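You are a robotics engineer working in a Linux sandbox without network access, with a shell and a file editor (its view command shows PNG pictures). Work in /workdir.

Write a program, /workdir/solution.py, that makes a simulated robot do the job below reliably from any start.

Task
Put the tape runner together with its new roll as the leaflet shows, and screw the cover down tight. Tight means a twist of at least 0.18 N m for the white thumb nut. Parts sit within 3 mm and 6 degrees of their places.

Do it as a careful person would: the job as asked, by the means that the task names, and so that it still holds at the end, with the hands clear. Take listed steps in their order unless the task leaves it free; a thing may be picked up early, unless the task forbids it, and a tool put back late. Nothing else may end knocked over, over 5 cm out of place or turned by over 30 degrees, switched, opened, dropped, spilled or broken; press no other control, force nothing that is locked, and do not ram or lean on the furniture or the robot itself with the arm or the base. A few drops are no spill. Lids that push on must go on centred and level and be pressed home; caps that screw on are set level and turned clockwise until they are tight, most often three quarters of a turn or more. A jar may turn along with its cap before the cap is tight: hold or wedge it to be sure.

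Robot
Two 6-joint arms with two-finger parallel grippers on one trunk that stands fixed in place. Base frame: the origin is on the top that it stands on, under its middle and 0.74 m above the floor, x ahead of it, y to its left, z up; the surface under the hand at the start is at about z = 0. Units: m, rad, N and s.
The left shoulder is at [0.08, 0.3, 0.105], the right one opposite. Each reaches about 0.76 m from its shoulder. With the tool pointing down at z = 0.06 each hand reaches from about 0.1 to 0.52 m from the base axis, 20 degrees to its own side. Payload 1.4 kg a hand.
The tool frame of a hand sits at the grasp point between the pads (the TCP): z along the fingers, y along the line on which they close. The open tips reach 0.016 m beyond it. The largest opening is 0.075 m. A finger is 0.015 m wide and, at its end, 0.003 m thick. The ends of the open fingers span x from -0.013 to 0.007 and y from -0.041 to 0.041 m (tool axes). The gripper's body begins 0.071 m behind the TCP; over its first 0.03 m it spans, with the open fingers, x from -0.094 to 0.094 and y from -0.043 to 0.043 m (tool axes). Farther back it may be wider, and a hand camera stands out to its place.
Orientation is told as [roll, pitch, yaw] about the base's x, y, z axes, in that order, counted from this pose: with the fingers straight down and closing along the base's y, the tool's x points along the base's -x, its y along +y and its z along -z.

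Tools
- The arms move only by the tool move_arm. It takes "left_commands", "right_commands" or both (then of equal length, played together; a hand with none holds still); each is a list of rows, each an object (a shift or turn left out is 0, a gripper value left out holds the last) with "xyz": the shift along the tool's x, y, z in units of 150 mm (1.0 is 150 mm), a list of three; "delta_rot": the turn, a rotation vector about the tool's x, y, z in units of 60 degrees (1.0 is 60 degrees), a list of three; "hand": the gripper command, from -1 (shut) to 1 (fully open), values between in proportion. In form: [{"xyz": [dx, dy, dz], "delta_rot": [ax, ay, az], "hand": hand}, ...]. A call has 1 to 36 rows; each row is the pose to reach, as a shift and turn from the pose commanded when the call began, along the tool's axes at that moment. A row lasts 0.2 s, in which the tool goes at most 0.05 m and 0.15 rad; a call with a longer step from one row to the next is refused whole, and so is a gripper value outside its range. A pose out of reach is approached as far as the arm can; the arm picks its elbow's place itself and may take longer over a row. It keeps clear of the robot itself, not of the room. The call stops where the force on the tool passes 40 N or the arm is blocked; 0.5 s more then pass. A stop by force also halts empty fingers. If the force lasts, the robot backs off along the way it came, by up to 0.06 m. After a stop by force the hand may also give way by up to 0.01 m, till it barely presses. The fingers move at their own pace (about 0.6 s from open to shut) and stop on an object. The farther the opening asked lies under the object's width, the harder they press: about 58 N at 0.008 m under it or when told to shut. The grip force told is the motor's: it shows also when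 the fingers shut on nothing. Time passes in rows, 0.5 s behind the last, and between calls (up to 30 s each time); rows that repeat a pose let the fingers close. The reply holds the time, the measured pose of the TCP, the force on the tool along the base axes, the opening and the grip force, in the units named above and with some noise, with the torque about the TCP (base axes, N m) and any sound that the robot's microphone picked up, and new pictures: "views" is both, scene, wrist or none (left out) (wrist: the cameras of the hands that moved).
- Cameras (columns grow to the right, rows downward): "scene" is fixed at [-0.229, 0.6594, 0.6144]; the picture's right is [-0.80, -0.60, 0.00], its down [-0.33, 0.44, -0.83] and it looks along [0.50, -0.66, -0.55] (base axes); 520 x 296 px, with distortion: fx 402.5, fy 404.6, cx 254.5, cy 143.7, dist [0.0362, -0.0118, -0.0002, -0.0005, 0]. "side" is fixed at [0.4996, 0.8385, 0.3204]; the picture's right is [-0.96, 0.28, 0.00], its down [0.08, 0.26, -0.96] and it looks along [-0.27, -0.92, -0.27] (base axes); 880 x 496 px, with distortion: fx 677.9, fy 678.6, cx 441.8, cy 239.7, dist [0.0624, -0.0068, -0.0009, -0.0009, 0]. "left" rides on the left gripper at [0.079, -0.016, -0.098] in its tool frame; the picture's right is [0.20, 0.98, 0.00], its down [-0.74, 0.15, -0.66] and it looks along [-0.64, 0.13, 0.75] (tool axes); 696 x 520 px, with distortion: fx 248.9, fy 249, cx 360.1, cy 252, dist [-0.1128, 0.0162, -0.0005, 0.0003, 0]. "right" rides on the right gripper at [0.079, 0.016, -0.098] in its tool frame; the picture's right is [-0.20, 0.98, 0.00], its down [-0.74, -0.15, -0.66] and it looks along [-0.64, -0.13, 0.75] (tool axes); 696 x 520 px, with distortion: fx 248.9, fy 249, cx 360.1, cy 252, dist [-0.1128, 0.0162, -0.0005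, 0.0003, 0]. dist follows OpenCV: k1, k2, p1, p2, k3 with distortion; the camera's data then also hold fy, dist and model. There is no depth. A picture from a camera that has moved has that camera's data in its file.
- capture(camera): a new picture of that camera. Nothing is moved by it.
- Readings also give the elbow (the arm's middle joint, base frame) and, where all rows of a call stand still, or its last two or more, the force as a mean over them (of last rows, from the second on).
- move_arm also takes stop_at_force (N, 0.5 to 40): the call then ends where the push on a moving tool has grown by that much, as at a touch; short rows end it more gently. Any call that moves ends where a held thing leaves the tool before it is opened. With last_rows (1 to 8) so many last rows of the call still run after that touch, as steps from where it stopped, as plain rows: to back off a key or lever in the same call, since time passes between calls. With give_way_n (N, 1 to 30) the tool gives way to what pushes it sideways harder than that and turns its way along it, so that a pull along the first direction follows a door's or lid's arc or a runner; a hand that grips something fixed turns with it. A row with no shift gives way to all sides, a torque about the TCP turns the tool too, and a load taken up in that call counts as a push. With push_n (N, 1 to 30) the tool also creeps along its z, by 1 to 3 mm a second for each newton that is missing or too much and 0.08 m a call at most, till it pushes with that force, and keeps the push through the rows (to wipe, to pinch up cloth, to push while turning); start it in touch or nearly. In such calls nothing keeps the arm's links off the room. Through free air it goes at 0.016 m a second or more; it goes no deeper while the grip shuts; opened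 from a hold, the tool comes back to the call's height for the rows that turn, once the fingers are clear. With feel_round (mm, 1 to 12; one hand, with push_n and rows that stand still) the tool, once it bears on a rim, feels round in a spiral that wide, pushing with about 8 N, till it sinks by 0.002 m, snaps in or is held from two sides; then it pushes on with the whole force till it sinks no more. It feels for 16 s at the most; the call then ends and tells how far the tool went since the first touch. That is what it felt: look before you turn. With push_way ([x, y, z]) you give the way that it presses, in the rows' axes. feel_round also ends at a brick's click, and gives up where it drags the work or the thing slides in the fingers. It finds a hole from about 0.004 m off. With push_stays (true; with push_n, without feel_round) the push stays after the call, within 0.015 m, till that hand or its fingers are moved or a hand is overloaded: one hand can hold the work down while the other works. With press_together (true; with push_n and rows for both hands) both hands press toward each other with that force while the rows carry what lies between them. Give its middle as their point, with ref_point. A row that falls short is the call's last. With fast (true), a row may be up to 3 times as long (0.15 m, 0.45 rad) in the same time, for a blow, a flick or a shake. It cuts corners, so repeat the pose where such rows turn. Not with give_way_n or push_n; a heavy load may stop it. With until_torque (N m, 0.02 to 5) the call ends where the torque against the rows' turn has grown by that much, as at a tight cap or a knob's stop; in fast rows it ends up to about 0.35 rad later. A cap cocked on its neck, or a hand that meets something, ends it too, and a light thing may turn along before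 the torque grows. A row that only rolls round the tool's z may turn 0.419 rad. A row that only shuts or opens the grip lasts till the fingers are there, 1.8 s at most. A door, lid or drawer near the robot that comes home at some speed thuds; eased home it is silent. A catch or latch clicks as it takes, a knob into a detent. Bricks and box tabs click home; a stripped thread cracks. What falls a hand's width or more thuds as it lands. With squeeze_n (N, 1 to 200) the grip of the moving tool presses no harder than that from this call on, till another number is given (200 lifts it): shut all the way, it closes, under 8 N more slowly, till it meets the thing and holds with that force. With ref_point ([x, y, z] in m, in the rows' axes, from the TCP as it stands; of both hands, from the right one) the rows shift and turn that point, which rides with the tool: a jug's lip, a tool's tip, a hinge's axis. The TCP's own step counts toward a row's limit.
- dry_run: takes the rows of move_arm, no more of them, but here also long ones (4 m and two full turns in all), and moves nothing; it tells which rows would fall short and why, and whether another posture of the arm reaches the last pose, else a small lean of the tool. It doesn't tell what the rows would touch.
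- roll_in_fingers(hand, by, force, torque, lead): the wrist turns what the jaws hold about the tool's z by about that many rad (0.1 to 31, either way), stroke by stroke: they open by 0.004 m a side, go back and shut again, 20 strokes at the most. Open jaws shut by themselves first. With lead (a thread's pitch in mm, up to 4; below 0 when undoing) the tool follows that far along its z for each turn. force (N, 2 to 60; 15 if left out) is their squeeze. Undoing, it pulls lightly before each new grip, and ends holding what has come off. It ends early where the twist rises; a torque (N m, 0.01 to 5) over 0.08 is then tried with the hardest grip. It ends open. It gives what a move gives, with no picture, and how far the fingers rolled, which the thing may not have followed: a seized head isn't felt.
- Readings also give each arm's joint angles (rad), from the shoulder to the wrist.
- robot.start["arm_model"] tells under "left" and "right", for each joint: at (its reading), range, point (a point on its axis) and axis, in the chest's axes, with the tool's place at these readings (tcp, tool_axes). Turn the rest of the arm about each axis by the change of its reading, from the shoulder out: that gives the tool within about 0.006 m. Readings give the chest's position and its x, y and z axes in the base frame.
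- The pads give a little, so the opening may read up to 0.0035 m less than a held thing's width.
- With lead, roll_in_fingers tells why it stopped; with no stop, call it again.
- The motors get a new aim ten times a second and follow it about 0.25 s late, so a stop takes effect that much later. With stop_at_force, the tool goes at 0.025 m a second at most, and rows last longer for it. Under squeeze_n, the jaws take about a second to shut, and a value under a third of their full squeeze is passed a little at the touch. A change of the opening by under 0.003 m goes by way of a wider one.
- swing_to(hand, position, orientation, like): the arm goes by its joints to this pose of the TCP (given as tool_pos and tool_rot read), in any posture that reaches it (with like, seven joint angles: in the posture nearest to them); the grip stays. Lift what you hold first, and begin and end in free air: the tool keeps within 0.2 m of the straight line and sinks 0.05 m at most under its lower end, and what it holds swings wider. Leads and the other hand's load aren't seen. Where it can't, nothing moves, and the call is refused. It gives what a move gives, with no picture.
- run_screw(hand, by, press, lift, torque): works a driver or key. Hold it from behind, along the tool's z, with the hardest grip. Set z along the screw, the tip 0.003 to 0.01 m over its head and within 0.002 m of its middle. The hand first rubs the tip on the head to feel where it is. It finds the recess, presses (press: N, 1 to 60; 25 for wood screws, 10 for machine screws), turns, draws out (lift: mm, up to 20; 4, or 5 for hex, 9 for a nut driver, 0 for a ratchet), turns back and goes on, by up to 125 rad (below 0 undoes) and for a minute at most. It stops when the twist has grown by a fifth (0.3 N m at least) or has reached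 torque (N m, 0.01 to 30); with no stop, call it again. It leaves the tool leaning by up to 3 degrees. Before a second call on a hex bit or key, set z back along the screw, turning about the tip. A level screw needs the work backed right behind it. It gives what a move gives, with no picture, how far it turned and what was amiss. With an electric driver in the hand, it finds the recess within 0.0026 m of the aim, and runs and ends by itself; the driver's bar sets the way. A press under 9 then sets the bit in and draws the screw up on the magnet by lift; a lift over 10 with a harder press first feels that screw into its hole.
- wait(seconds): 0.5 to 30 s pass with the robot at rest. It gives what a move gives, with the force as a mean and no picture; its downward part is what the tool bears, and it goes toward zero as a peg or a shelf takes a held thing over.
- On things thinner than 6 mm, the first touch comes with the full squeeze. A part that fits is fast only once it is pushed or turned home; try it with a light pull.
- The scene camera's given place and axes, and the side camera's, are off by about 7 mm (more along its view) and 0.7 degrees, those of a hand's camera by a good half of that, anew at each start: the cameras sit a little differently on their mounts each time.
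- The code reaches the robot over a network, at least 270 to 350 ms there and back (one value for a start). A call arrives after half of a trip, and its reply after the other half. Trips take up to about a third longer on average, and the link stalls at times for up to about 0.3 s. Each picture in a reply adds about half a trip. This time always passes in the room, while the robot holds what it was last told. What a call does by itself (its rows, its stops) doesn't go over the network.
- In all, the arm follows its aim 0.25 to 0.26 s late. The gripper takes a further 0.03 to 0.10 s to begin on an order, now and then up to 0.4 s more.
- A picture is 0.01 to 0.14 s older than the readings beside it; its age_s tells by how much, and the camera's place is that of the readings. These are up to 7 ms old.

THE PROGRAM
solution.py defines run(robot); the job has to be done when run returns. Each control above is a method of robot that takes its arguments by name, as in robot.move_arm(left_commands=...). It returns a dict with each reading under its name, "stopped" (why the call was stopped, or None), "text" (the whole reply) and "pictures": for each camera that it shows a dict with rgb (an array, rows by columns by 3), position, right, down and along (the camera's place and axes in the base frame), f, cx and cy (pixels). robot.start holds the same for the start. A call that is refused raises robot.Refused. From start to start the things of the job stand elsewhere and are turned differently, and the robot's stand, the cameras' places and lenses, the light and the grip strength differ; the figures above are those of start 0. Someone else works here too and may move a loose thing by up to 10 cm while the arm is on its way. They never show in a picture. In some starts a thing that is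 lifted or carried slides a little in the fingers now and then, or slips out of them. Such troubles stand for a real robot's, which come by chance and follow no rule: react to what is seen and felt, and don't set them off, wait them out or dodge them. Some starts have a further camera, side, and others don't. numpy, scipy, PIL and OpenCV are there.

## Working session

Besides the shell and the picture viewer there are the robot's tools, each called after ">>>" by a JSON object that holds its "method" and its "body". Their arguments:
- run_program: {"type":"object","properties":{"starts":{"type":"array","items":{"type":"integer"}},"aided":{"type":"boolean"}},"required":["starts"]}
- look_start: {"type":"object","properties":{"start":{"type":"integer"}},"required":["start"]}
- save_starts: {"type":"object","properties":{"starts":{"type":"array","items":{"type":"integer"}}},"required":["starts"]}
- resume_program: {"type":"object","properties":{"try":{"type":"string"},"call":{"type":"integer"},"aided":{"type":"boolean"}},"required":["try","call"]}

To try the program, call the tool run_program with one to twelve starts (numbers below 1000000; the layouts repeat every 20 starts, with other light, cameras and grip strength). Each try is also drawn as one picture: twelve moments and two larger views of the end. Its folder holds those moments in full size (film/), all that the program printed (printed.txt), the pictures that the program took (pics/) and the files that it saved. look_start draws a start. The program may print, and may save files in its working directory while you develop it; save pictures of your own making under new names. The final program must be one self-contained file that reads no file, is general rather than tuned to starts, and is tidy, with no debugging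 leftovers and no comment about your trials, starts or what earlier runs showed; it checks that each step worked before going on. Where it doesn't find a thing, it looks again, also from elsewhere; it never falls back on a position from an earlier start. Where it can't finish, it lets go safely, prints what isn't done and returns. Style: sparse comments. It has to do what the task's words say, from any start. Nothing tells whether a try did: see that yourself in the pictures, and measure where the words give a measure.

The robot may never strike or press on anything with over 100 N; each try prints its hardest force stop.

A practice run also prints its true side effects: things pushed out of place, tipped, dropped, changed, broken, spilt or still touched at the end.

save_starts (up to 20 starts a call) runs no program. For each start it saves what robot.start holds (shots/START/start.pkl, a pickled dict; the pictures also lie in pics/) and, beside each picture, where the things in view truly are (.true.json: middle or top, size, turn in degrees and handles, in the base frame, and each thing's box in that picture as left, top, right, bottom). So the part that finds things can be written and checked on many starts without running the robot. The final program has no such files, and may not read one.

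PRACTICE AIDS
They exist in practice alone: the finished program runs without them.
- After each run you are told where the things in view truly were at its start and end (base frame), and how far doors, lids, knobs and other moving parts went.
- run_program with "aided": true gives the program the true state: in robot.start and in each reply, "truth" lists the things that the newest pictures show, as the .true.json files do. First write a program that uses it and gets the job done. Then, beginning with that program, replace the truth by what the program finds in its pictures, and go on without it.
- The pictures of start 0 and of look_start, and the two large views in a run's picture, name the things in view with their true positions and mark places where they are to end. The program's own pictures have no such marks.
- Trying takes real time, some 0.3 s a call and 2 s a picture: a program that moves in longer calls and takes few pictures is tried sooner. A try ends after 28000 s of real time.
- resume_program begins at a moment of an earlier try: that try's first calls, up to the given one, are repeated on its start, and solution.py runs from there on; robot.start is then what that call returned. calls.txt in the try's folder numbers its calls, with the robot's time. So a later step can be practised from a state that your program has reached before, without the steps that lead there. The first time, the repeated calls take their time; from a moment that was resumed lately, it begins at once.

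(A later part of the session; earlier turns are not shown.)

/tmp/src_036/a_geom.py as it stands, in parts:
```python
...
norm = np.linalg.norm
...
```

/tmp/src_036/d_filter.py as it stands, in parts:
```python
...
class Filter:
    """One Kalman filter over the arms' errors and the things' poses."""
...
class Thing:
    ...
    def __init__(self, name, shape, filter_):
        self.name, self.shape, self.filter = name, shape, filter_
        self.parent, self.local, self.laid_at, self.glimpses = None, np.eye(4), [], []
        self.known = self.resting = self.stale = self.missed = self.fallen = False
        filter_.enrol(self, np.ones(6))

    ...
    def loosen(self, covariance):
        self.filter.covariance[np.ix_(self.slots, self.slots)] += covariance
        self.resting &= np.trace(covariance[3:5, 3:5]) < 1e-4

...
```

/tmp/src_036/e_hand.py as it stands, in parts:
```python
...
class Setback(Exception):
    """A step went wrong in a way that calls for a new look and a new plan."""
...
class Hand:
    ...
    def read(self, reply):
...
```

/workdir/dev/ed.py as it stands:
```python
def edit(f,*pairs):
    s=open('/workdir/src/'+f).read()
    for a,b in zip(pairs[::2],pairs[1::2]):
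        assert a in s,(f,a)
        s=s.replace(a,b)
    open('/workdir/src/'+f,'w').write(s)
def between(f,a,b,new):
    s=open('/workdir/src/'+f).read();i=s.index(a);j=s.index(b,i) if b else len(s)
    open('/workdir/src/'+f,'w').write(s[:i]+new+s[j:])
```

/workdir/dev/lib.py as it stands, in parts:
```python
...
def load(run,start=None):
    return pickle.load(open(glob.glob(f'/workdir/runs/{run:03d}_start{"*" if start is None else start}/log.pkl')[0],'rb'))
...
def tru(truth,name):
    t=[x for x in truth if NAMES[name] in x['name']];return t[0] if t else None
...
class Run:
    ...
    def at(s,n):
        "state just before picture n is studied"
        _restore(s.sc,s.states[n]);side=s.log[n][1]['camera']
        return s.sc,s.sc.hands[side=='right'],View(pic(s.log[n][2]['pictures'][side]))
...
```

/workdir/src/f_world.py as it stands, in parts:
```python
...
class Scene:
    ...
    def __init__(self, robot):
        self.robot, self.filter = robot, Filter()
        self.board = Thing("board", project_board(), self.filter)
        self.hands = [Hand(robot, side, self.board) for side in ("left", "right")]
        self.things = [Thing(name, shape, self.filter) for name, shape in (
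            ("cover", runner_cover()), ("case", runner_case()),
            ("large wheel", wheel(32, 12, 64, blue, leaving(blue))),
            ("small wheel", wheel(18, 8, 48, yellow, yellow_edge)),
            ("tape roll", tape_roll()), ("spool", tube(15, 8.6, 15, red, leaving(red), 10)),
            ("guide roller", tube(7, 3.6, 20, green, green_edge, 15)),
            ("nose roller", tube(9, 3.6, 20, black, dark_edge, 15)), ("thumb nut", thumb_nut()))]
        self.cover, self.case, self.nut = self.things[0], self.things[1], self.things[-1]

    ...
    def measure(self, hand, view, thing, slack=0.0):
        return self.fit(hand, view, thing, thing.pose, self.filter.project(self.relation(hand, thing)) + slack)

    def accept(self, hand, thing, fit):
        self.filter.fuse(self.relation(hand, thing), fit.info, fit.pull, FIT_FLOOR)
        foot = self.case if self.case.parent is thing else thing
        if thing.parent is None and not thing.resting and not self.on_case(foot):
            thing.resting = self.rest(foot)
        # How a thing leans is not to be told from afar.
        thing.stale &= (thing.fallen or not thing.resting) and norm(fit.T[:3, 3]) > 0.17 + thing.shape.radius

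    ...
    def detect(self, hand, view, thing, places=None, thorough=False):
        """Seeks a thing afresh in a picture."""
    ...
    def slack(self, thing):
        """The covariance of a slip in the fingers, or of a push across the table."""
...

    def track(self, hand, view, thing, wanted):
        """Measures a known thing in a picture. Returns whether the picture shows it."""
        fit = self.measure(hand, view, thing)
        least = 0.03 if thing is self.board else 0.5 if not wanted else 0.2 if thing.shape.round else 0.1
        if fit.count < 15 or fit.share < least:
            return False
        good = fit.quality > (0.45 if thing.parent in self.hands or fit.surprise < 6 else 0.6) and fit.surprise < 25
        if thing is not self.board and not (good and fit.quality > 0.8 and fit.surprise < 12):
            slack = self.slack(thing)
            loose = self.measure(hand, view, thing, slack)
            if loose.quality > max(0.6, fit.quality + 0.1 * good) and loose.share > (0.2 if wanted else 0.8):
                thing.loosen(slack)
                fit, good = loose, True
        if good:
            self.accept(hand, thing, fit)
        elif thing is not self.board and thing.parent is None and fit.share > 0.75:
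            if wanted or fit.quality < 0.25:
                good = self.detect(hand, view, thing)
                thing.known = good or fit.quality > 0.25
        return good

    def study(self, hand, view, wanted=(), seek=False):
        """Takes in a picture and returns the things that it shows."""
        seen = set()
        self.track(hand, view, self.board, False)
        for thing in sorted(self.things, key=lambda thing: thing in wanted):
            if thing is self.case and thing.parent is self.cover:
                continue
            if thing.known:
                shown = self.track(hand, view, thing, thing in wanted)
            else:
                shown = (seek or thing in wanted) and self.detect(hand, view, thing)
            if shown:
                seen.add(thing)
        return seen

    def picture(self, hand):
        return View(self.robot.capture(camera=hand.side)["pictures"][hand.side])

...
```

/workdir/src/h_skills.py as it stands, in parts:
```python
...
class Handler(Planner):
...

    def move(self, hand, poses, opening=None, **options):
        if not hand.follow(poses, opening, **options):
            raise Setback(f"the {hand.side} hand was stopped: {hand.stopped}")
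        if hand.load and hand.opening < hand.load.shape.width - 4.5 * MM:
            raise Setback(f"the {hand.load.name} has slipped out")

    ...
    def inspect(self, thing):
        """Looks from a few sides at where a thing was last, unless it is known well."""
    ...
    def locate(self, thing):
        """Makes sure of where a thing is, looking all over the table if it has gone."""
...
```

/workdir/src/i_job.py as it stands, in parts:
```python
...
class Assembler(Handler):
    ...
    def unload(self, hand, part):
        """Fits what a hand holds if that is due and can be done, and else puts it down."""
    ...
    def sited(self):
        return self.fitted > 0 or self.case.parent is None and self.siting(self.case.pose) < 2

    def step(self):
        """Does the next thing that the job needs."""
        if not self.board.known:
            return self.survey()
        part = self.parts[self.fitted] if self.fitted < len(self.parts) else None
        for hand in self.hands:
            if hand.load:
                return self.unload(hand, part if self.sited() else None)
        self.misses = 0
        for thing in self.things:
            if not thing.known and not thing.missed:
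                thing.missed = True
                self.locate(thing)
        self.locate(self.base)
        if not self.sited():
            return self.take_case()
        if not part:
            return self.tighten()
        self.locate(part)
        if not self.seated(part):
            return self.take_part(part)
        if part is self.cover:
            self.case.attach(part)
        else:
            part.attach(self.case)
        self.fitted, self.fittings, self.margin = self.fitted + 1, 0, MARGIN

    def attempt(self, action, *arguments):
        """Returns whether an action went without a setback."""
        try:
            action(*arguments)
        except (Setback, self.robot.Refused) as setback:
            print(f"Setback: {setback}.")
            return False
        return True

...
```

```bash
cd /workdir; export OMP_NUM_THREADS=1; cat dev/rec.py | head -60; cat > /tmp/v4.py <<'E'
import sys; sys.path.insert(0,'/workdir/dev')
exec(open('/workdir/dev/lib.py').read())
import time
out=[]
for a in sys.argv[2:]:
    run,start=map(int,a.split(':'))
    r=Run(run,start);last={}
    for n,e in enumerate(r.log):
        if e is None: continue
        for x in e[2].get('truth') or []:
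            if 'centre' in x: last[x['name']]=x
        if n not in r.states or e[0]!='capture' or n<9: continue
        sc,h,v=r.at(n)
        if not sc.board.known: continue
        sc.track(h,v,sc.board,False)
        for t in sc.things:
            if not t.known or t.parent is not None: continue
            f=sc.measure(h,v,t)
            if f.count<15 or f.share<0.1: continue
            x=tru(list(last.values()),t.name)
            err=norm((t.middle-x['centre'])[:2]) if x else -1
            q2=f.quality
            if f.quality<0.45: q2=sc.measure(h,v,t,sc.slack(t)).quality
            out.append((run,start,n,t.name,f.share,f.count,f.quality,q2,err,norm(f.T[:3,3])))
pickle.dump(out,open(sys.argv[1],'wb'))
E
(timeout 550 python /tmp/v4.py /tmp/o1.pkl 42:94 42:1006 28:94 28:89 28:90 28:92 28:93 > /tmp/o1.txt 2>&1 & timeout 550 python /tmp/v4.py /tmp/o2.pkl 42:217 41:216 42:1043 28:95 28:97 28:98 28:104 > /tmp/o2.txt 2>&1; wait); cat /tmp/o1.txt /tmp/o2.txt; ls /tmp/o?.pkl
```

```text
# ---- dev recorder
import pickle as _pickle, traceback as _tb, time as _time, sys as _sys
np.set_printoptions(precision=1,suppress=True,linewidth=200)
def _dump(sc):
    names={id(x):x.name for x in sc.things+[sc.board]};names.update({id(h):h.side for h in sc.hands});names[id(None)]=None
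    return dict(cov=sc.filter.covariance.astype(np.float64).copy(),
        hands=[dict(offsets=h.offsets,play=h.play,base=h.base,q=h.q,aim=h.aim,mount=h.mount,load=names[id(h.load)],reply={k:v for k,v in h.reply.items() if k not in('pictures','truth','text')}) for h in sc.hands],
        things=[dict(parent=names[id(t.parent)],local=t.local,known=t.known,resting=t.resting,stale=t.stale,fallen=t.fallen) for t in sc.things+[sc.board]],
        extra={k:v for k,v in vars(sc).items() if isinstance(v,(bool,int,float,np.bool_,np.ndarray)) or k=='reserved'})
def _restore(sc,d):
    by={x.name:x for x in sc.things+[sc.board]};by.update({h.side:h for h in sc.hands});by[None]=None
    for h,s in zip(sc.hands,d['hands']):
        h.read(s['reply']);h.offsets,h.play,h.base,h.q,h.mount,h.load=s['offsets'],s['play'],s['base'],s['q'],s['mount'],by[s['load']];h.nudge(np.zeros(18));h.aim=s.get('aim',h.reading)
    for t,s in zip(sc.things+[sc.board],d['things']):
        t.parent,t.local,t.known,t.resting=by[s['parent']],s['local'],s['known'],s['resting'];t.stale=s.get('stale',False);t.fallen=s.get('fallen',False)
    sc.filter.covariance=d['cov'].copy();vars(sc).update(d['extra'])
class _Rec:
    def __init__(s, robot):
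        s._r=robot; s.start=robot.start; s.Refused=robot.Refused; s.log=[('start',{},s._strip(robot.start))]; s.n=0; s.states={}; s.sc=None
    def _strip(s, r):
        r=dict(r)
        if r.get('pictures'):
            r['pictures']={k:{**p,'rgb':cv2.imencode('.jpg',p['rgb'][...,::-1],[cv2.IMWRITE_JPEG_QUALITY,98,cv2.IMWRITE_JPEG_SAMPLING_FACTOR,cv2.IMWRITE_JPEG_SAMPLING_FACTOR_444])[1].tobytes(),'bgr':1} for k,p in r['pictures'].items() if k in('left','right')}
        return r
    def __getattr__(s, name):
        if name.startswith('_'): raise AttributeError(name)
        f=getattr(s._r,name)
        def call(**kw):
            assert s.n<700,'call cap'
            r=f(**kw); s.n+=1; s.log.append((name,kw,s._strip(r)))
            if name=='capture' and s.sc: s.states[s.n]=_dump(s.sc)
            if name!='move_arm' and name!='capture': print('   ',s.n,name,kw,r['text'][:300].replace('\n',' '))
            return r
        return call
def _fmt(a):
    if isinstance(a,Thing): return a.name
    if isinstance(a,Hand): return a.side
    if isinstance(a,float): return '%.4f'%a
    if isinstance(a,np.ndarray) and a.shape==(4,4): return str((a[:3,3]*1000).round())
    if isinstance(a,(bool,int,str)) or a is None: return str(a)
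    if isinstance(a,tuple): return '('+','.join(map(_fmt,a))+')'
    return '.'
def _trace(cls,name,state=False):
    if not hasattr(cls,name): return
    f=getattr(cls,name)
    def g(self,*a,**k):
        REC.sc=self
        if state: REC.states[('at',REC.n)]=_dump(self)
        print(f'#{REC.n} {name}',*map(_fmt,a));return f(self,*a,**k)
    setattr(cls,name,g)
def _install():
    for n in 'survey take pick put_down release line_up hold take_case take_part clear recover snug stand_clear'.split(): _trace(Assembler,n)
    for n in 'fit_part present tighten step'.split(): _trace(Assembler,n,True)
    follow,accept,track,detect,transfer,grip=Hand.follow,Scene.accept,Scene.track,Scene.detect,Planner.transfer,Hand.grip
    def _follow(h,poses,*a,**k):
        r=follow(h,poses,*a,**k);e=poses[-1][:3,3]-h.pose[:3,3]
        m=''
        if h.load and h.load.name in SEATS and norm(REC.sc.misfit(h.load)[:2,3])<.02: x=untwist(REC.sc.misfit(h.load));m=f'misfit {x[:3]*1000} {x[3:]/DEG}'
/tmp/o1.pkl
/tmp/o2.pkl
```

```bash
cd /workdir; cat > /tmp/v5.py <<'E'
import pickle,numpy as np
o=sum((pickle.load(open(f'/tmp/o{i}.pkl','rb')) for i in (1,2)),[])
print(len(o))
for lo,hi in ((.1,.2),(.2,.3),(.3,.5),(.5,.75),(.75,1.1)):
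    s=[x for x in o if lo<=x[4]<hi]
    ok=[x for x in s if 0<=x[8]<0.015];mv=[x for x in s if x[8]>=0.02]
    print(lo,hi,len(ok),'false alarms',sum(max(x[6],x[7])<.25 for x in ok),'moved',len(mv),'caught',sum(max(x[6],x[7])<.25 for x in mv))
for x in o:
    if x[8]>=0.02 or max(x[6],x[7])<.25: print(x[:4],np.round(x[4:],3))
E
python /tmp/v5.py
```

```text
3737
0.1 0.2 189 false alarms 1 moved 2 caught 2
0.2 0.3 173 false alarms 1 moved 0 caught 0
0.3 0.5 346 false alarms 0 moved 4 caught 4
0.5 0.75 760 false alarms 0 moved 3 caught 3
0.75 1.1 2255 false alarms 3 moved 4 caught 4
(42, 94, 83, 'thumb nut') [1.00e+00 4.50e+01 1.56e-01 1.56e-01 6.00e-03 5.59e-01]
(42, 94, 136, 'cover') [5.98e-01 5.23e+02 7.00e-03 7.00e-03 8.10e-02 1.31e-01]
(42, 94, 138, 'cover') [3.42e-01 4.81e+02 9.00e-03 9.00e-03 8.10e-02 1.11e-01]
(42, 94, 140, 'cover') [5.84e-01 4.46e+02 9.00e-03 9.00e-03 8.10e-02 9.50e-02]
(42, 94, 160, 'cover') [1.35e-01 6.30e+01 3.10e-02 3.10e-02 8.00e-02 1.78e-01]
(42, 94, 164, 'cover') [1.92e-01 8.80e+01 2.20e-02 1.65e-01 7.80e-02 1.97e-01]
(42, 94, 166, 'cover') [4.05e-01 1.77e+02 1.10e-02 3.10e-02 7.80e-02 2.19e-01]
(42, 94, 168, 'cover') [4.10e-01 1.79e+02 1.10e-02 4.00e-02 7.80e-02 2.02e-01]
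(42, 94, 170, 'cover') [3.14e-01 1.39e+02 1.40e-02 3.40e-02 7.80e-02 1.87e-01]
(42, 94, 175, 'cover') [6.49e-01 3.52e+02 1.80e-02 1.80e-02 6.80e-02 1.78e-01]
(42, 94, 182, 'cover') [1.00e+00 2.47e+02 1.00e-02 1.00e-02 6.80e-02 2.36e-01]
(42, 94, 212, 'cover') [2.53e-01 8.60e+01 1.70e-01 1.82e-01 5.00e-03 5.33e-01]
(42, 94, 214, 'cover') [1.43e-01 5.30e+01 5.90e-02 5.30e-02 5.00e-03 5.28e-01]
(28, 94, 85, 'nose roller') [1.00e+00 5.40e+01 3.60e-02 3.60e-02 5.90e-02 2.16e-01]
(28, 93, 69, 'thumb nut') [1.00e+00 5.10e+01 2.31e-01 2.33e-01 5.00e-03 4.74e-01]
(41, 216, 131, 'guide roller') [1.00e+00 4.40e+01 4.30e-02 4.30e-02 8.10e-02 1.83e-01]
(42, 1043, 29, 'thumb nut') [1.00e+00 3.20e+01 1.56e-01 1.56e-01 4.00e-03 4.66e-01]
(28, 95, 34, 'small wheel') [1.00e+00 1.00e+02 2.30e-02 2.40e-02 5.90e-02 1.78e-01]
```

```bash
cd /workdir; cat dev/ed.py; cat dev/build.sh; sed -n 60,120p dev/rec.py | cut -c1-220; python - <<'E'
import sys; sys.path.insert(0,'/workdir/dev')
from ed import edit
import inspect; print(inspect.signature(edit))
E
```

```text
def edit(f,*pairs):
    s=open('/workdir/src/'+f).read()
    for a,b in zip(pairs[::2],pairs[1::2]):
        assert a in s,(f,a)
        s=s.replace(a,b)
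    open('/workdir/src/'+f,'w').write(s)
def between(f,a,b,new):
    s=open('/workdir/src/'+f).read();i=s.index(a);j=s.index(b,i) if b else len(s)
    open('/workdir/src/'+f,'w').write(s[:i]+new+s[j:])
#!/bin/bash
# build.sh            -> final ; build.sh dev [extra.py] -> with recorder
cd /workdir
if [ -z "$1" ]; then cat src/[a-z]_*.py > solution.py; else shift; cat src/[a-z]_*.py "$@" dev/rec.py > solution.py; fi
python -m py_compile solution.py && wc -l solution.py
        if h.load and h.load.name in SEATS and norm(REC.sc.misfit(h.load)[:2,3])<.02: x=untwist(REC.sc.misfit(h.load));m=f'misfit {x[:3]*1000} {x[3:]/DEG}'
        print(f'   {REC.n} mv {h.side[0]} n{len(poses)} at {(h.pose[:3,3]*1000).round()} short {e*1000} {rotvec(poses[-1][:3,:3]@h.pose[:3,:3].T)/DEG} F{h.force} T{h.torque[2]:.2f} w{h.opening*1000:.1f} {(h.stopped or ""
    def _grip(h,*a,**k):
        grip(h,*a,**k);print(f'   {REC.n} grip {a} -> {h.opening*1000:.1f} F{h.force} {h.stopped or ""}')
    def _accept(s,h,t,fit):
        s._last=fit;accept(s,h,t,fit)
    def _track(s,h,v,t,wanted):
        b=inv(h.pose)@t.pose;s._last=None;r=track(s,h,v,t,wanted)
        if wanted:
            f=s._last or s.measure(h,v,t);a=inv(h.pose)@t.pose;m=''
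            if t.name in SEATS and s.case.known and norm(s.misfit(t)[:2,3])<.02: x=untwist(s.misfit(t));m=f'misfit {x[:3]*1000} {x[3:]/DEG}'
            print(f'   {REC.n} see {t.name} {r} q{f.quality:.2f} sc{f.score:.2f} sh{f.share:.2f} su{f.surprise:.0f} d{(a[:3,3]-b[:3,3])*1000} {rotvec(a[:3,:3]@b[:3,:3].T)/DEG} tilt{tilt(t.pose)/DEG:.1f}{"r"*bool(t.restin
        return r
    def _detect(s,h,v,t,*a,**k):
        r=detect(s,h,v,t,*a,**k)
        if r: print(f'   {REC.n} detect {t.name} {(t.middle*1000).round()} tilt{tilt(t.pose)/DEG:.1f}{"r"*bool(t.resting)}')
        return r
    def _transfer(s,t,*a,**k):
        t0=_time.process_time();r=transfer(s,t,*a,**k)
        if r[1]:
            P,Q=t.pose@r[2],r[3]@r[2]
            print(f'   plan {t.name} cost{r[0]:.1f} {r[1].side} pitch {np.arcsin(P[2,0])/DEG:.0f}->{np.arcsin(Q[2,0])/DEG:.0f} yaw {heading(-P[:2,0])/DEG:.0f}->{heading(-Q[:2,0])/DEG:.0f} to {_fmt(r[3])} {_time.process_t
        else: print('   plan',t.name,'none')
        return r
    Hand.follow,Scene.accept,Scene.track,Scene.detect,Planner.transfer,Hand.grip=_follow,_accept,_track,_detect,_transfer,_grip
def _pic(p):
    if not isinstance(p['rgb'],bytes): return p
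    im=cv2.imdecode(np.frombuffer(p['rgb'],np.uint8),1);return {**p,'rgb':im[...,::-1].copy() if p.get('bgr') else im}
def resumed(robot,folder,call):
    log=_pickle.load(open(f'/workdir/runs/{folder}/log.pkl','rb'));states=_pickle.load(open(f'/workdir/runs/{folder}/states.pkl','rb'))
    now=robot.start;st=dict(log[0][2]);st['pictures']={k:_pic(p) for k,p in st['pictures'].items()}
    robot.start=st;robot.log=log[:1]+[None]*call;robot.n=call
    sc=Assembler(robot)
    for h in sc.hands: h.lens=View(st['pictures'][h.side])
    _restore(sc,states[('at',call)] if ('at',call) in states else states[call]);robot.sc=sc
    return sc
class _Tee:
    def __init__(s): s.lines=[]
    def write(s,x): s.lines.append(x)
    def flush(s): pass
_run=run
def run(robot):
    global REC
    REC=rec=_Rec(robot); t=_time.process_time();_install();out=_sys.stdout;_sys.stdout=tee=_Tee()
    try: _run(rec)
    except Exception: _tb.print_exc(file=_sys.stdout)
    _sys.stdout=out;text=''.join(tee.lines);open('trace.txt','w').write(text)
    print('\n'.join(l[:160] for l in text.split('\n') if l and l[0] not in '# ')[-900:])
    print('calls',rec.n,'pics',sum(1 for l in rec.log if l and l[0]=='capture'),'cpu',round(_time.process_time()-t))
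    _pickle.dump(rec.log,open('log.pkl','wb'));_pickle.dump(rec.states,open('states.pkl','wb'))
(f, *pairs)
```

```bash
cd /workdir; export OMP_NUM_THREADS=1; python - <<'E'
import sys; sys.path.insert(0,'/workdir/dev')
from ed import edit,between
between('f_world.py','    def track(self','    def study(self','''    def track(self, hand, view, thing, wanted):
        """Measures a known thing in a picture. Returns whether the picture shows it."""
        fit, loose = self.measure(hand, view, thing), thing is not self.board and thing.parent is None
        least = 0.03 if thing is self.board else 0.5 if not wanted else 0.2 if thing.shape.round else 0.1
        gone = loose and fit.quality < 0.12 and fit.share > 0.15 and norm(fit.T[:3, 3]) < 0.4
        if fit.count < 15 or fit.share < least and not gone:
            return False
        good = fit.quality > (0.45 if thing.parent in self.hands or fit.surprise < 6 else 0.6) and fit.surprise < 25
        if thing is not self.board and not (good and fit.quality > 0.8 and fit.surprise < 12):
            slack = self.slack(thing)
            wider = self.measure(hand, view, thing, slack)
            gone &= wider.quality < 0.4
            if wider.quality > max(0.6, fit.quality + 0.1 * good) and wider.share > (0.2 if wanted else 0.8):
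                thing.loosen(slack)
                fit, good = wider, True
        if good:
            self.accept(hand, thing, fit)
        elif gone or loose and fit.share > 0.75 and (wanted or fit.quality < 0.25):
            good = self.detect(hand, view, thing)
            thing.known = good or fit.quality > 0.25
            if gone and not wanted:
                self.shifted = thing
        return good

''')
edit('f_world.py','self.robot, self.filter = robot, Filter()','self.robot, self.filter, self.shifted = robot, Filter(), None')
edit('h_skills.py','''    def move(self, hand, poses, opening=None, **options):
''','''    def move(self, hand, poses, opening=None, **options):
        if self.shifted:
            raise Setback(f"the {self.shifted.name} is no longer where it was")
''')
edit('i_job.py','''        part = self.parts[self.fitted] if self.fitted < len(self.parts) else None
        for hand in self.hands:
            if hand.load:
                return self.unload(hand, part if self.sited() else None)
        self.misses = 0
        for thing in self.things:
            if not thing.known and not thing.missed:
                thing.missed = True
                self.locate(thing)
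''','''        for thing in self.things:
            if not thing.known and not thing.missed:
                thing.missed = True
                self.locate(thing)
        part = self.parts[self.fitted] if self.fitted < len(self.parts) else None
        for hand in self.hands:
            if hand.load:
                return self.unload(hand, part if self.sited() else None)
        self.misses = 0
''','''        """Returns whether an action went without a setback."""
''','''        """Returns whether an action went without a setback."""
        self.shifted = None
''')
E
cat > /tmp/v6.py <<'E'
import sys; sys.path.insert(0,'/workdir/dev')
exec(open('/workdir/dev/lib.py').read())
cnt=0
for a in sys.argv[1:]:
    run,start=map(int,a.split(':'))
    r=Run(run,start);last={}
    for n,e in enumerate(r.log):
        if e is None: continue
        for x in e[2].get('truth') or []:
            if 'centre' in x: last[x['name']]=x
        if n not in r.states or e[0]!='capture' or n<9: continue
        sc,h,v=r.at(n)
        if not sc.board.known: continue
        sc.track(h,v,sc.board,False)
        for t in sc.things:
            if not t.known or t.parent is not None: continue
            x=tru(list(last.values()),t.name)
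            err=norm((t.middle-x['centre'])[:2]) if x else -1
            sc.shifted=None;cnt+=1
            ok=sc.track(h,v,t,False)
            if sc.shifted or not t.known: print(a,n,t.name,'flag' if sc.shifted else 'lost','err',round(err*1000),'found',ok,round(norm((t.middle-x['centre'])[:2])*1000) if x else -1,flush=True)
print(cnt)
E
(timeout 570 python /tmp/v6.py 42:94 28:114 28:134 27:80 27:81 27:82 27:83 27:84 > /tmp/o1.txt 2>&1 & timeout 570 python /tmp/v6.py 42:217 41:217 27:85 27:86 27:87 27:88 27:91 27:96 > /tmp/o2.txt 2>&1; wait); cat /tmp/o1.txt /tmp/o2.txt
```

```text
42:94 83 thumb nut lost err 6 found False 6
42:94 136 cover flag err 81 found False 81
42:94 138 cover flag err 81 found False 81
42:94 140 cover flag err 81 found False 81
42:94 164 cover flag err 78 found True 6
42:94 166 cover flag err 78 found True 5
42:94 168 cover flag err 78 found True 5
42:94 170 cover flag err 78 found True 5
42:94 175 cover flag err 68 found True 5
42:94 182 cover flag err 68 found True 4
3701
42:217 13 thumb nut lost err 6 found False 6
42:217 106 thumb nut lost err 5 found False 5
41:217 13 thumb nut lost err 6 found False 6
41:217 77 cover lost err 5 found False 5
41:217 79 cover lost err 5 found False 5
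41:217 102 tape roll flag err 6 found False 6
41:217 117 thumb nut lost err 7 found False 7
41:217 137 thumb nut lost err 7 found False 7
41:217 149 thumb nut lost err 7 found False 7
41:217 185 thumb nut lost err 8 found False 8
41:217 234 thumb nut lost err 8 found False 8
41:217 363 thumb nut lost err 9 found False 9
41:217 365 thumb nut lost err 9 found False 9
41:217 367 thumb nut lost err 9 found False 9
41:217 414 thumb nut lost err 9 found False 9
41:217 434 thumb nut lost err 10 found False 10
41:217 436 thumb nut lost err 10 found False 10
27:87 75 spool flag err 70 found False 70
5933
```

```bash
cd /workdir; export OMP_NUM_THREADS=1; python - <<'E'
import sys; sys.path.insert(0,'/workdir/dev')
from ed import edit,between
edit('f_world.py','''            if gone and not wanted:
                self.shifted = thing
''','''            if gone and not wanted and not thing.doubted:
                self.shifted, thing.doubted = thing, True
''')
edit('d_filter.py','self.known = self.resting = self.stale = self.missed = self.fallen = False','self.known = self.resting = self.stale = self.missed = self.fallen = self.doubted = False')
E
dev/build.sh dev
```

```text
2314 solution.py
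```

>>> {"method": "run_program", "body": {"starts": [94,300,301,302,303,304,305,306,307,308,309,311], "aided": true}}

```text
start 94: the program ran to its end; ended at 715 s after 382 calls; force stops 0; side effects: none; picture: runs/043_start94/film.png
truly, at the start (base frame, m): tape runner case middle [0.238, -0.012, 0.033], turned 63.0 degrees; large drive wheel middle [0.438, 0.15, 0.021], turned -84.0 degrees; small drive wheel middle [0.289, 0.231, 0.021], turned -174.0 degrees; new tape roll middle [0.537, 0.332, 0.008], turned 28.0 degrees; red winding spool middle [0.494, 0.218, 0.016], turned -115.0 degrees; black nose roller middle [0.425, 0.065, 0.018], turned -70.0 degrees; green guide roller middle [0.531, -0.124, 0.007], turned -82.0 degrees; tape runner cover middle [0.445, -0.121, 0.031], turned -90.0 degrees; white thumb nut middle [0.262, -0.205, 0.015], turned -16.0 degrees; runner project board middle [0.37, -0.01, 0.004], turned -90.0 degrees; leaflet middle [0.643, 0.001, 0.133], turned -90.0 degrees
truly, at the end (base frame, m): tape runner case middle [0.283, -0.025, 0.033], turned -85.0 degrees; large drive wheel middle [0.288, -0.068, 0.026], turned -124.0 degrees; small drive wheel middle [0.283, -0.018, 0.026], turned 129.0 degrees; new tape roll middle [0.289, -0.068, 0.026], turned -176.0 degrees; red winding spool middle [0.284, -0.018, 0.026], turned -169.0 degrees; black nose roller middle [0.276, 0.055, 0.023], turned -50.0 degrees; green guide roller middle [0.285, 0.022, 0.023], turned -78.0 degrees; tape runner cover middle [0.284, -0.025, 0.035], turned -85.0 degrees; white thumb nut middle [0.287, -0.069, 0.051], turned -61.0 degrees; runner project board middle [0.37, -0.01, 0.004], turned -90.0 degrees
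The thumb nut takes 0.33 N m more than in running down.
The tape runner is put together and its cover is screwed down tight.
calls 382 pics 112 cpu 66

start 300: the program ran to its end; ended at 644 s after 327 calls; force stops 0; side effects: none; picture: runs/043_start300/film.png
truly, at the start (base frame, m): tape runner case middle [0.28, 0.048, 0.033], turned -90.0 degrees; large drive wheel middle [0.424, 0.046, 0.021], turned -133.0 degrees; small drive wheel middle [0.459, 0.333, 0.021], turned -79.0 degrees; new tape roll middle [0.21, 0.296, 0.016], turned 146.0 degrees; red winding spool middle [0.384, 0.203, 0.016], turned -56.0 degrees; black nose roller middle [0.195, -0.03, 0.018], turned 76.0 degrees; green guide roller middle [0.16, -0.185, 0.01], turned -94.0 degrees; tape runner cover middle [0.366, -0.196, 0.031], turned -122.0 degrees; white thumb nut middle [0.229, -0.09, 0.015], turned 99.0 degrees; runner project board middle [0.32, 0.04, 0.004], turned -90.0 degrees; leaflet middle [0.586, 0.045, 0.133], turned -90.0 degrees
truly, at the end (base frame, m): tape runner case middle [0.286, 0.037, 0.033], turned -102.0 degrees; large drive wheel middle [0.278, -0.005, 0.026], turned -174.0 degrees; small drive wheel middle [0.288, 0.044, 0.026], turned -76.0 degrees; new tape roll middle [0.278, -0.006, 0.026], turned 29.0 degrees; red winding spool middle [0.288, 0.044, 0.026], turned -114.0 degrees; black nose roller middle [0.303, 0.117, 0.023], turned 64.0 degrees; green guide roller middle [0.301, 0.082, 0.023], turned -48.0 degrees; tape runner cover middle [0.286, 0.036, 0.035], turned -102.0 degrees; white thumb nut middle [0.277, -0.005, 0.051], turned 92.0 degrees; runner project board middle [0.32, 0.04, 0.004], turned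 -90.0 degrees
The thumb nut takes 0.37 N m more than in running down.
The tape runner is put together and its cover is screwed down tight.
calls 327 pics 91 cpu 58

start 301: the program ran to its end; ended at 662 s after 348 calls; force stops 0; side effects: none; picture: runs/043_start301/film.png
truly, at the start (base frame, m): tape runner case middle [0.212, -0.035, 0.031], turned -84.0 degrees; large drive wheel middle [0.244, 0.287, 0.021], turned -77.0 degrees; small drive wheel middle [0.337, 0.302, 0.021], turned 70.0 degrees; new tape roll middle [0.485, 0.158, 0.016], turned 4.0 degrees; red winding spool middle [0.458, 0.324, 0.016], turned 146.0 degrees; black nose roller middle [0.382, 0.171, 0.018], turned -33.0 degrees; green guide roller middle [0.456, 0.109, 0.018], turned -79.0 degrees; tape runner cover middle [0.445, -0.021, 0.031], turned -90.0 degrees; white thumb nut middle [0.164, -0.171, 0.007], turned 165.0 degrees; runner project board middle [0.37, 0.09, 0.004], turned -90.0 degrees; leaflet middle [0.633, 0.11, 0.133], turned -91.0 degrees
truly, at the end (base frame, m): tape runner case middle [0.28, -0.026, 0.033], turned -85.0 degrees; large drive wheel middle [0.284, -0.07, 0.026], turned -178.0 degrees; small drive wheel middle [0.279, -0.019, 0.026], turned 30.0 degrees; new tape roll middle [0.284, -0.07, 0.026], turned -22.0 degrees; red winding spool middle [0.279, -0.02, 0.026], turned 150.0 degrees; black nose roller middle [0.273, 0.055, 0.023], turned -88.0 degrees; green guide roller middle [0.281, 0.021, 0.023], turned -120.0 degrees; tape runner cover middle [0.28, -0.027, 0.035], turned -85.0 degrees; white thumb nut middle [0.284, -0.069, 0.051], turned 180.0 degrees; runner project board middle [0.37, 0.09,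 0.004], turned -90.0 degrees
The thumb nut takes 0.36 N m more than in running down.
The tape runner is put together and its cover is screwed down tight.
calls 348 pics 98 cpu 56

start 302: the program ran to its end; ended at 750 s after 373 calls; force stops 0; side effects: none; picture: runs/043_start302/film.png
truly, at the start (base frame, m): tape runner case middle [0.223, -0.006, 0.033], turned -47.0 degrees; large drive wheel middle [0.301, 0.399, 0.013], turned -77.0 degrees; small drive wheel middle [0.305, 0.126, 0.021], turned -55.0 degrees; new tape roll middle [0.199, 0.199, 0.012], turned -53.0 degrees; red winding spool middle [0.504, 0.148, 0.016], turned 95.0 degrees; black nose roller middle [0.234, -0.303, 0.01], turned -92.0 degrees; green guide roller middle [0.223, -0.161, 0.018], turned -169.0 degrees; tape runner cover middle [0.424, -0.2, 0.031], turned -65.0 degrees; white thumb nut middle [0.295, -0.176, 0.015], turned -114.0 degrees; runner project board middle [0.362, 0.036, 0.004], turned -91.0 degrees; leaflet middle [0.638, 0.027, 0.133], turned -89.0 degrees
truly, at the end (base frame, m): tape runner case middle [0.288, -0.006, 0.033], turned -64.0 degrees; large drive wheel middle [0.307, -0.046, 0.026], turned -156.0 degrees; small drive wheel middle [0.285, 0.001, 0.026], turned -84.0 degrees; new tape roll middle [0.308, -0.046, 0.026], turned -43.0 degrees; red winding spool middle [0.285, 0.001, 0.026], turned 61.0 degrees; black nose roller middle [0.253, 0.067, 0.023], turned -68.0 degrees; green guide roller middle [0.272, 0.038, 0.023], turned -97.0 degrees; tape runner cover middle [0.288, -0.007, 0.035], turned -64.0 degrees; white thumb nut middle [0.307, -0.045, 0.051], turned 178.0 degrees; runner project board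 middle [0.362, 0.036, 0.004], turned -91.0 degrees
Setback: the left hand was stopped: stopped in row 18 (left hand): the held thing left the tool; the commanded pose is now the measured one.
The tape roll has slipped out.
The thumb nut takes 0.35 N m more than in running down.
The tape runner is put together and its cover is screwed down tight.
calls 373 pics 106 cpu 89

start 303: the program ran to its end; ended at 680 s after 349 calls; force stops 0; side effects: none; picture: runs/043_start303/film.png
truly, at the start (base frame, m): tape runner case middle [0.217, 0.188, 0.033], turned -1.0 degrees; large drive wheel middle [0.471, 0.277, 0.021], turned -107.0 degrees; small drive wheel middle [0.327, 0.079, 0.021], turned -60.0 degrees; new tape roll middle [0.339, 0.436, 0.016], turned 28.0 degrees; red winding spool middle [0.41, 0.113, 0.016], turned 86.0 degrees; black nose roller middle [0.271, -0.071, 0.018], turned 19.0 degrees; green guide roller middle [0.45, 0.146, 0.018], turned -44.0 degrees; tape runner cover middle [0.373, -0.061, 0.031], turned -86.0 degrees; white thumb nut middle [0.286, -0.193, 0.007], turned 51.0 degrees; runner project board middle [0.363, 0.214, 0.004], turned -90.0 degrees; leaflet middle [0.633, 0.186, 0.133], turned -93.0 degrees
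truly, at the end (base frame, m): tape runner case middle [0.252, 0.103, 0.033], turned 71.0 degrees; large drive wheel middle [0.266, 0.144, 0.026], turned 159.0 degrees; small drive wheel middle [0.25, 0.096, 0.026], turned -79.0 degrees; new tape roll middle [0.267, 0.144, 0.026], turned -65.0 degrees; red winding spool middle [0.25, 0.096, 0.026], turned 37.0 degrees; black nose roller middle [0.225, 0.026, 0.023], turned 45.0 degrees; green guide roller middle [0.232, 0.061, 0.023], turned -151.0 degrees; tape runner cover middle [0.252, 0.103, 0.035], turned 71.0 degrees; white thumb nut middle [0.266, 0.144, 0.051], turned 87.0 degrees; runner project board middle [0.363, 0.214, 0.004], turned -90.0 degrees; leaflet middle [0.633, 0.186, 0.133], turned -93.0 degrees
The thumb nut takes 0.31 N m more than in running down.
The tape runner is put together and its cover is screwed down tight.
calls 349 pics 99 cpu 58

start 304: the program ran to its end; ended at 719 s after 355 calls; force stops 0; side effects: none; picture: runs/043_start304/film.png
truly, at the start (base frame, m): tape runner case middle [0.266, 0.128, 0.033], turned -76.0 degrees; large drive wheel middle [0.28, 0.339, 0.021], turned -73.0 degrees; small drive wheel middle [0.243, 0.266, 0.021], turned 88.0 degrees; new tape roll middle [0.251, 0.445, 0.013], turned -77.0 degrees; red winding spool middle [0.372, 0.485, 0.008], turned 48.0 degrees; black nose roller middle [0.2, -0.034, 0.009], turned -100.0 degrees; green guide roller middle [0.429, 0.138, 0.018], turned -77.0 degrees; tape runner cover middle [0.446, 0.018, 0.031], turned -91.0 degrees; white thumb nut middle [0.22, 0.0, 0.012], turned -124.0 degrees; runner project board middle [0.372, 0.13, 0.004], turned -91.0 degrees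; leaflet middle [0.639, 0.172, 0.133], turned -92.0 degrees
truly, at the end (base frame, m): tape runner case middle [0.259, 0.13, 0.033], turned -78.0 degrees; large drive wheel middle [0.268, 0.087, 0.026], turned -135.0 degrees; small drive wheel middle [0.258, 0.136, 0.026], turned 41.0 degrees; new tape roll middle [0.269, 0.087, 0.026], turned 145.0 degrees; red winding spool middle [0.258, 0.136, 0.026], turned -75.0 degrees; black nose roller middle [0.242, 0.21, 0.023], turned -85.0 degrees; green guide roller middle [0.254, 0.176, 0.023], turned -21.0 degrees; tape runner cover middle [0.259, 0.129, 0.035], turned -78.0 degrees; white thumb nut middle [0.268, 0.088, 0.051], turned 64.0 degrees; runner project board middle [0.371, 0.131, 0.004], turned -91.0 degrees; leaflet middle [0.639, 0.172, 0.133], turned -92.0 degrees
The thumb nut takes 0.38 N m more than in running down.
The tape runner is put together and its cover is screwed down tight.
calls 355 pics 100 cpu 62

start 305: the program ran to its end; ended at 725 s after 374 calls; force stops 0; side effects: none; picture: runs/043_start305/film.png
truly, at the start (base frame, m): tape runner case middle [0.207, 0.072, 0.033], turned -6.0 degrees; large drive wheel middle [0.209, 0.26, 0.021], turned 115.0 degrees; small drive wheel middle [0.423, 0.232, 0.021], turned -145.0 degrees; new tape roll middle [0.281, 0.41, 0.008], turned -27.0 degrees; red winding spool middle [0.395, 0.112, 0.016], turned -145.0 degrees; black nose roller middle [0.174, -0.205, 0.018], turned -169.0 degrees; green guide roller middle [0.362, -0.236, 0.018], turned 76.0 degrees; tape runner cover middle [0.378, -0.075, 0.031], turned -74.0 degrees; white thumb nut middle [0.252, -0.097, 0.015], turned 80.0 degrees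; runner project board middle [0.321, 0.019, 0.004], turned -91.0 degrees; leaflet middle [0.585, 0.04, 0.133], turned -90.0 degrees
truly, at the end (base frame, m): tape runner case middle [0.232, 0.023, 0.033], turned -89.0 degrees; large drive wheel middle [0.234, -0.02, 0.026], turned 27.0 degrees; small drive wheel middle [0.232, 0.03, 0.026], turned 158.0 degrees; red winding spool middle [0.232, 0.03, 0.026], turned 173.0 degrees; black nose roller middle [0.231, 0.104, 0.023], turned 129.0 degrees; green guide roller middle [0.236, 0.069, 0.023], turned 125.0 degrees; tape runner cover middle [0.233, 0.022, 0.035], turned -89.0 degrees; white thumb nut middle [0.233, -0.02, 0.051], turned 48.0 degrees; runner project board middle [0.321, 0.019, 0.004], turned -91.0 degrees
Setback: the nose roller is not between the fingers.
Setback: the nose roller is not between the fingers.
Setback: the nose roller is not between the fingers.
The thumb nut takes 0.36 N m more than in running down.
The tape runner is put together and its cover is screwed down tight.
calls 374 pics 110 cpu 78

start 306: the program ran to its end; ended at 723 s after 348 calls; force stops 0; side effects: none; picture: runs/043_start306/film.png
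truly, at the start (base frame, m): tape runner case middle [0.205, 0.052, 0.031], turned 8.0 degrees; large drive wheel middle [0.366, 0.253, 0.021], turned -118.0 degrees; small drive wheel middle [0.501, -0.164, 0.021], turned 169.0 degrees; new tape roll middle [0.244, 0.239, 0.016], turned 46.0 degrees; red winding spool middle [0.426, 0.163, 0.016], turned -70.0 degrees; black nose roller middle [0.348, -0.066, 0.018], turned 1.0 degrees; green guide roller middle [0.385, -0.2, 0.018], turned -50.0 degrees; tape runner cover middle [0.315, -0.347, 0.023], turned -8.0 degrees; white thumb nut middle [0.3, -0.113, 0.015], turned -128.0 degrees; runner project board middle [0.375, 0.0, 0.004], turned -90.0 degrees; leaflet middle [0.635, -0.01, 0.133], turned -90.0 degrees
truly, at the end (base frame, m): tape runner case middle [0.273, 0.025, 0.033], turned 38.0 degrees; large drive wheel middle [0.307, 0.052, 0.026], turned -156.0 degrees; small drive wheel middle [0.267, 0.02, 0.026], turned 176.0 degrees; new tape roll middle [0.307, 0.051, 0.026], turned -66.0 degrees; red winding spool middle [0.267, 0.02, 0.026], turned -108.0 degrees; black nose roller middle [0.209, -0.025, 0.023], turned -6.0 degrees; green guide roller middle [0.234, 0.001, 0.023], turned -29.0 degrees; tape runner cover middle [0.273, 0.024, 0.035], turned 38.0 degrees; white thumb nut middle [0.307, 0.052, 0.051], turned -172.0 degrees; runner project board middle [0.375, 0.0, 0.004], turned -90.0 degrees
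The thumb nut takes 0.36 N m more than in running down.
The tape runner is put together and its cover is screwed down tight.
calls 348 pics 96 cpu 76

start 307: the program ran to its end; ended at 755 s after 357 calls; force stops 0; side effects: none; picture: runs/043_start307/film.png
truly, at the start (base frame, m): tape runner case middle [0.282, 0.084, 0.033], turned 12.0 degrees; large drive wheel middle [0.402, 0.34, 0.017], turned -138.0 degrees; small drive wheel middle [0.22, 0.261, 0.017], turned -107.0 degrees; new tape roll middle [0.336, 0.232, 0.016], turned 131.0 degrees; red winding spool middle [0.251, 0.326, 0.012], turned -39.0 degrees; black nose roller middle [0.153, -0.316, 0.01], turned 166.0 degrees; green guide roller middle [0.366, -0.106, 0.018], turned -23.0 degrees; tape runner cover middle [0.466, -0.066, 0.031], turned 83.0 degrees; white thumb nut middle [0.251, -0.235, 0.015], turned -71.0 degrees; runner project board middle [0.37, 0.014, 0.004], turned -91.0 degrees; leaflet middle [0.635, -0.01, 0.133], turned -90.0 degrees
truly, at the end (base frame, m): tape runner case middle [0.263, 0.025, 0.033], turned 64.0 degrees; large drive wheel middle [0.282, 0.064, 0.026], turned 63.0 degrees; small drive wheel middle [0.26, 0.019, 0.026], turned 153.0 degrees; new tape roll middle [0.282, 0.064, 0.026], turned 81.0 degrees; red winding spool middle [0.259, 0.019, 0.026], turned 132.0 degrees; black nose roller middle [0.228, -0.048, 0.023], turned 171.0 degrees; green guide roller middle [0.238, -0.015, 0.023], turned -17.0 degrees; tape runner cover middle [0.263, 0.025, 0.035], turned 64.0 degrees; white thumb nut middle [0.282, 0.065, 0.051], turned -60.0 degrees; runner project board middle [0.369, 0.014, 0.004], turned -91.0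 degrees
Setback: the tape roll is no longer where it was.
The thumb nut takes 0.33 N m more than in running down.
The tape runner is put together and its cover is screwed down tight.
calls 357 pics 106 cpu 73

start 308: the program ran to its end; ended at 688 s after 345 calls; force stops 0; side effects: none; picture: runs/043_start308/film.png
truly, at the start (base frame, m): tape runner case middle [0.212, -0.008, 0.032], turned 18.0 degrees; large drive wheel middle [0.399, 0.293, 0.02], turned 60.0 degrees; small drive wheel middle [0.412, -0.041, 0.021], turned 178.0 degrees; new tape roll middle [0.357, 0.161, 0.016], turned -16.0 degrees; red winding spool middle [0.229, 0.178, 0.016], turned -121.0 degrees; black nose roller middle [0.47, 0.054, 0.018], turned 67.0 degrees; green guide roller middle [0.429, -0.116, 0.018], turned -132.0 degrees; tape runner cover middle [0.359, -0.35, 0.028], turned -142.0 degrees; white thumb nut middle [0.182, -0.142, 0.007], turned 5.0 degrees; runner project board middle [0.37, -0.01, 0.004], turned -90.0 degrees; leaflet middle [0.636, -0.018, 0.133], turned -91.0 degrees
truly, at the end (base frame, m): tape runner case middle [0.277, -0.026, 0.033], turned -88.0 degrees; large drive wheel middle [0.279, -0.069, 0.026], turned -57.0 degrees; small drive wheel middle [0.277, -0.019, 0.026], turned 179.0 degrees; new tape roll middle [0.279, -0.069, 0.026], turned -59.0 degrees; red winding spool middle [0.277, -0.019, 0.026], turned -163.0 degrees; black nose roller middle [0.273, 0.055, 0.023], turned 24.0 degrees; green guide roller middle [0.28, 0.02, 0.023], turned -99.0 degrees; tape runner cover middle [0.277, -0.026, 0.035], turned -88.0 degrees; white thumb nut middle [0.278, -0.069, 0.051], turned -10.0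 degrees; runner project board middle [0.37, -0.01, 0.004], turned -90.0 degrees
The thumb nut takes 0.36 N m more than in running down.
The tape runner is put together and its cover is screwed down tight.
calls 345 pics 98 cpu 61

start 309: the program ran to its end; ended at 780 s after 380 calls; force stops 0; side effects: none; picture: runs/043_start309/film.png
truly, at the start (base frame, m): tape runner case middle [0.225, 0.055, 0.033], turned 15.0 degrees; large drive wheel middle [0.434, 0.206, 0.021], turned 4.0 degrees; small drive wheel middle [0.357, 0.191, 0.021], turned 5.0 degrees; new tape roll middle [0.242, 0.289, 0.016], turned 24.0 degrees; red winding spool middle [0.33, 0.245, 0.016], turned -132.0 degrees; black nose roller middle [0.271, 0.172, 0.018], turned 39.0 degrees; green guide roller middle [0.427, -0.113, 0.018], turned -13.0 degrees; tape runner cover middle [0.439, 0.014, 0.031], turned 75.0 degrees; white thumb nut middle [0.223, -0.218, 0.012], turned 7.0 degrees; runner project board middle [0.363, 0.088, 0.004], turned -88.0 degrees; leaflet middle [0.632, 0.108, 0.133], turned -90.0 degrees
truly, at the end (base frame, m): tape runner case middle [0.278, 0.012, 0.033], turned 45.0 degrees; large drive wheel middle [0.309, 0.042, 0.026], turned -57.0 degrees; small drive wheel middle [0.274, 0.008, 0.026], turned -54.0 degrees; new tape roll middle [0.31, 0.042, 0.026], turned -82.0 degrees; red winding spool middle [0.274, 0.007, 0.026], turned 123.0 degrees; black nose roller middle [0.221, -0.045, 0.023], turned -66.0 degrees; green guide roller middle [0.242, -0.017, 0.023], turned 1.0 degrees; tape runner cover middle [0.278, 0.012, 0.035], turned 45.0 degrees; white thumb nut middle [0.309, 0.043, 0.051], turned -108.0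 degrees; runner project board middle [0.363, 0.088, 0.004], turned -88.0 degrees
Setback: the thumb nut is not between the fingers.
Setback: the thumb nut is not between the fingers.
The thumb nut takes 0.35 N m more than in running down.
The tape runner is put together and its cover is screwed down tight.
calls 380 pics 105 cpu 86

start 311: the program ran to its end; ended at 758 s after 380 calls; force stops 0; side effects: none; picture: runs/043_start311/film.png
truly, at the start (base frame, m): tape runner case middle [0.237, 0.167, 0.033], turned 12.0 degrees; large drive wheel middle [0.427, 0.337, 0.021], turned -82.0 degrees; small drive wheel middle [0.216, 0.413, 0.018], turned 164.0 degrees; new tape roll middle [0.43, 0.22, 0.016], turned 118.0 degrees; red winding spool middle [0.364, 0.51, 0.008], turned -15.0 degrees; black nose roller middle [0.208, -0.021, 0.009], turned -92.0 degrees; green guide roller middle [0.359, 0.264, 0.018], turned 98.0 degrees; tape runner cover middle [0.445, 0.029, 0.031], turned -90.0 degrees; white thumb nut middle [0.227, -0.082, 0.015], turned -157.0 degrees; runner project board middle [0.37, 0.14, 0.004], turned -90.0 degrees; leaflet middle [0.631, 0.165, 0.133], turned -91.0 degrees
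truly, at the end (base frame, m): tape runner case middle [0.282, 0.001, 0.033], turned -62.0 degrees; large drive wheel middle [0.302, -0.038, 0.026], turned -144.0 degrees; small drive wheel middle [0.279, 0.007, 0.026], turned 102.0 degrees; new tape roll middle [0.302, -0.038, 0.026], turned 86.0 degrees; red winding spool middle [0.279, 0.007, 0.026], turned -138.0 degrees; black nose roller middle [0.244, 0.073, 0.023], turned 121.0 degrees; green guide roller middle [0.265, 0.045, 0.023], turned 53.0 degrees; tape runner cover middle [0.282, 0.001, 0.035], turned -63.0 degrees; white thumb nut middle [0.302, -0.038, 0.051], turned 169.0 degrees; runner project board middle [0.37, 0.14, 0.004], turned -90.0 degrees; leaflet middle [0.631, 0.165, 0.133], turned -91.0 degrees
The thumb nut takes 0.37 N m more than in running down.
The tape runner is put together and its cover is screwed down tight.
calls 380 pics 111 cpu 72
```

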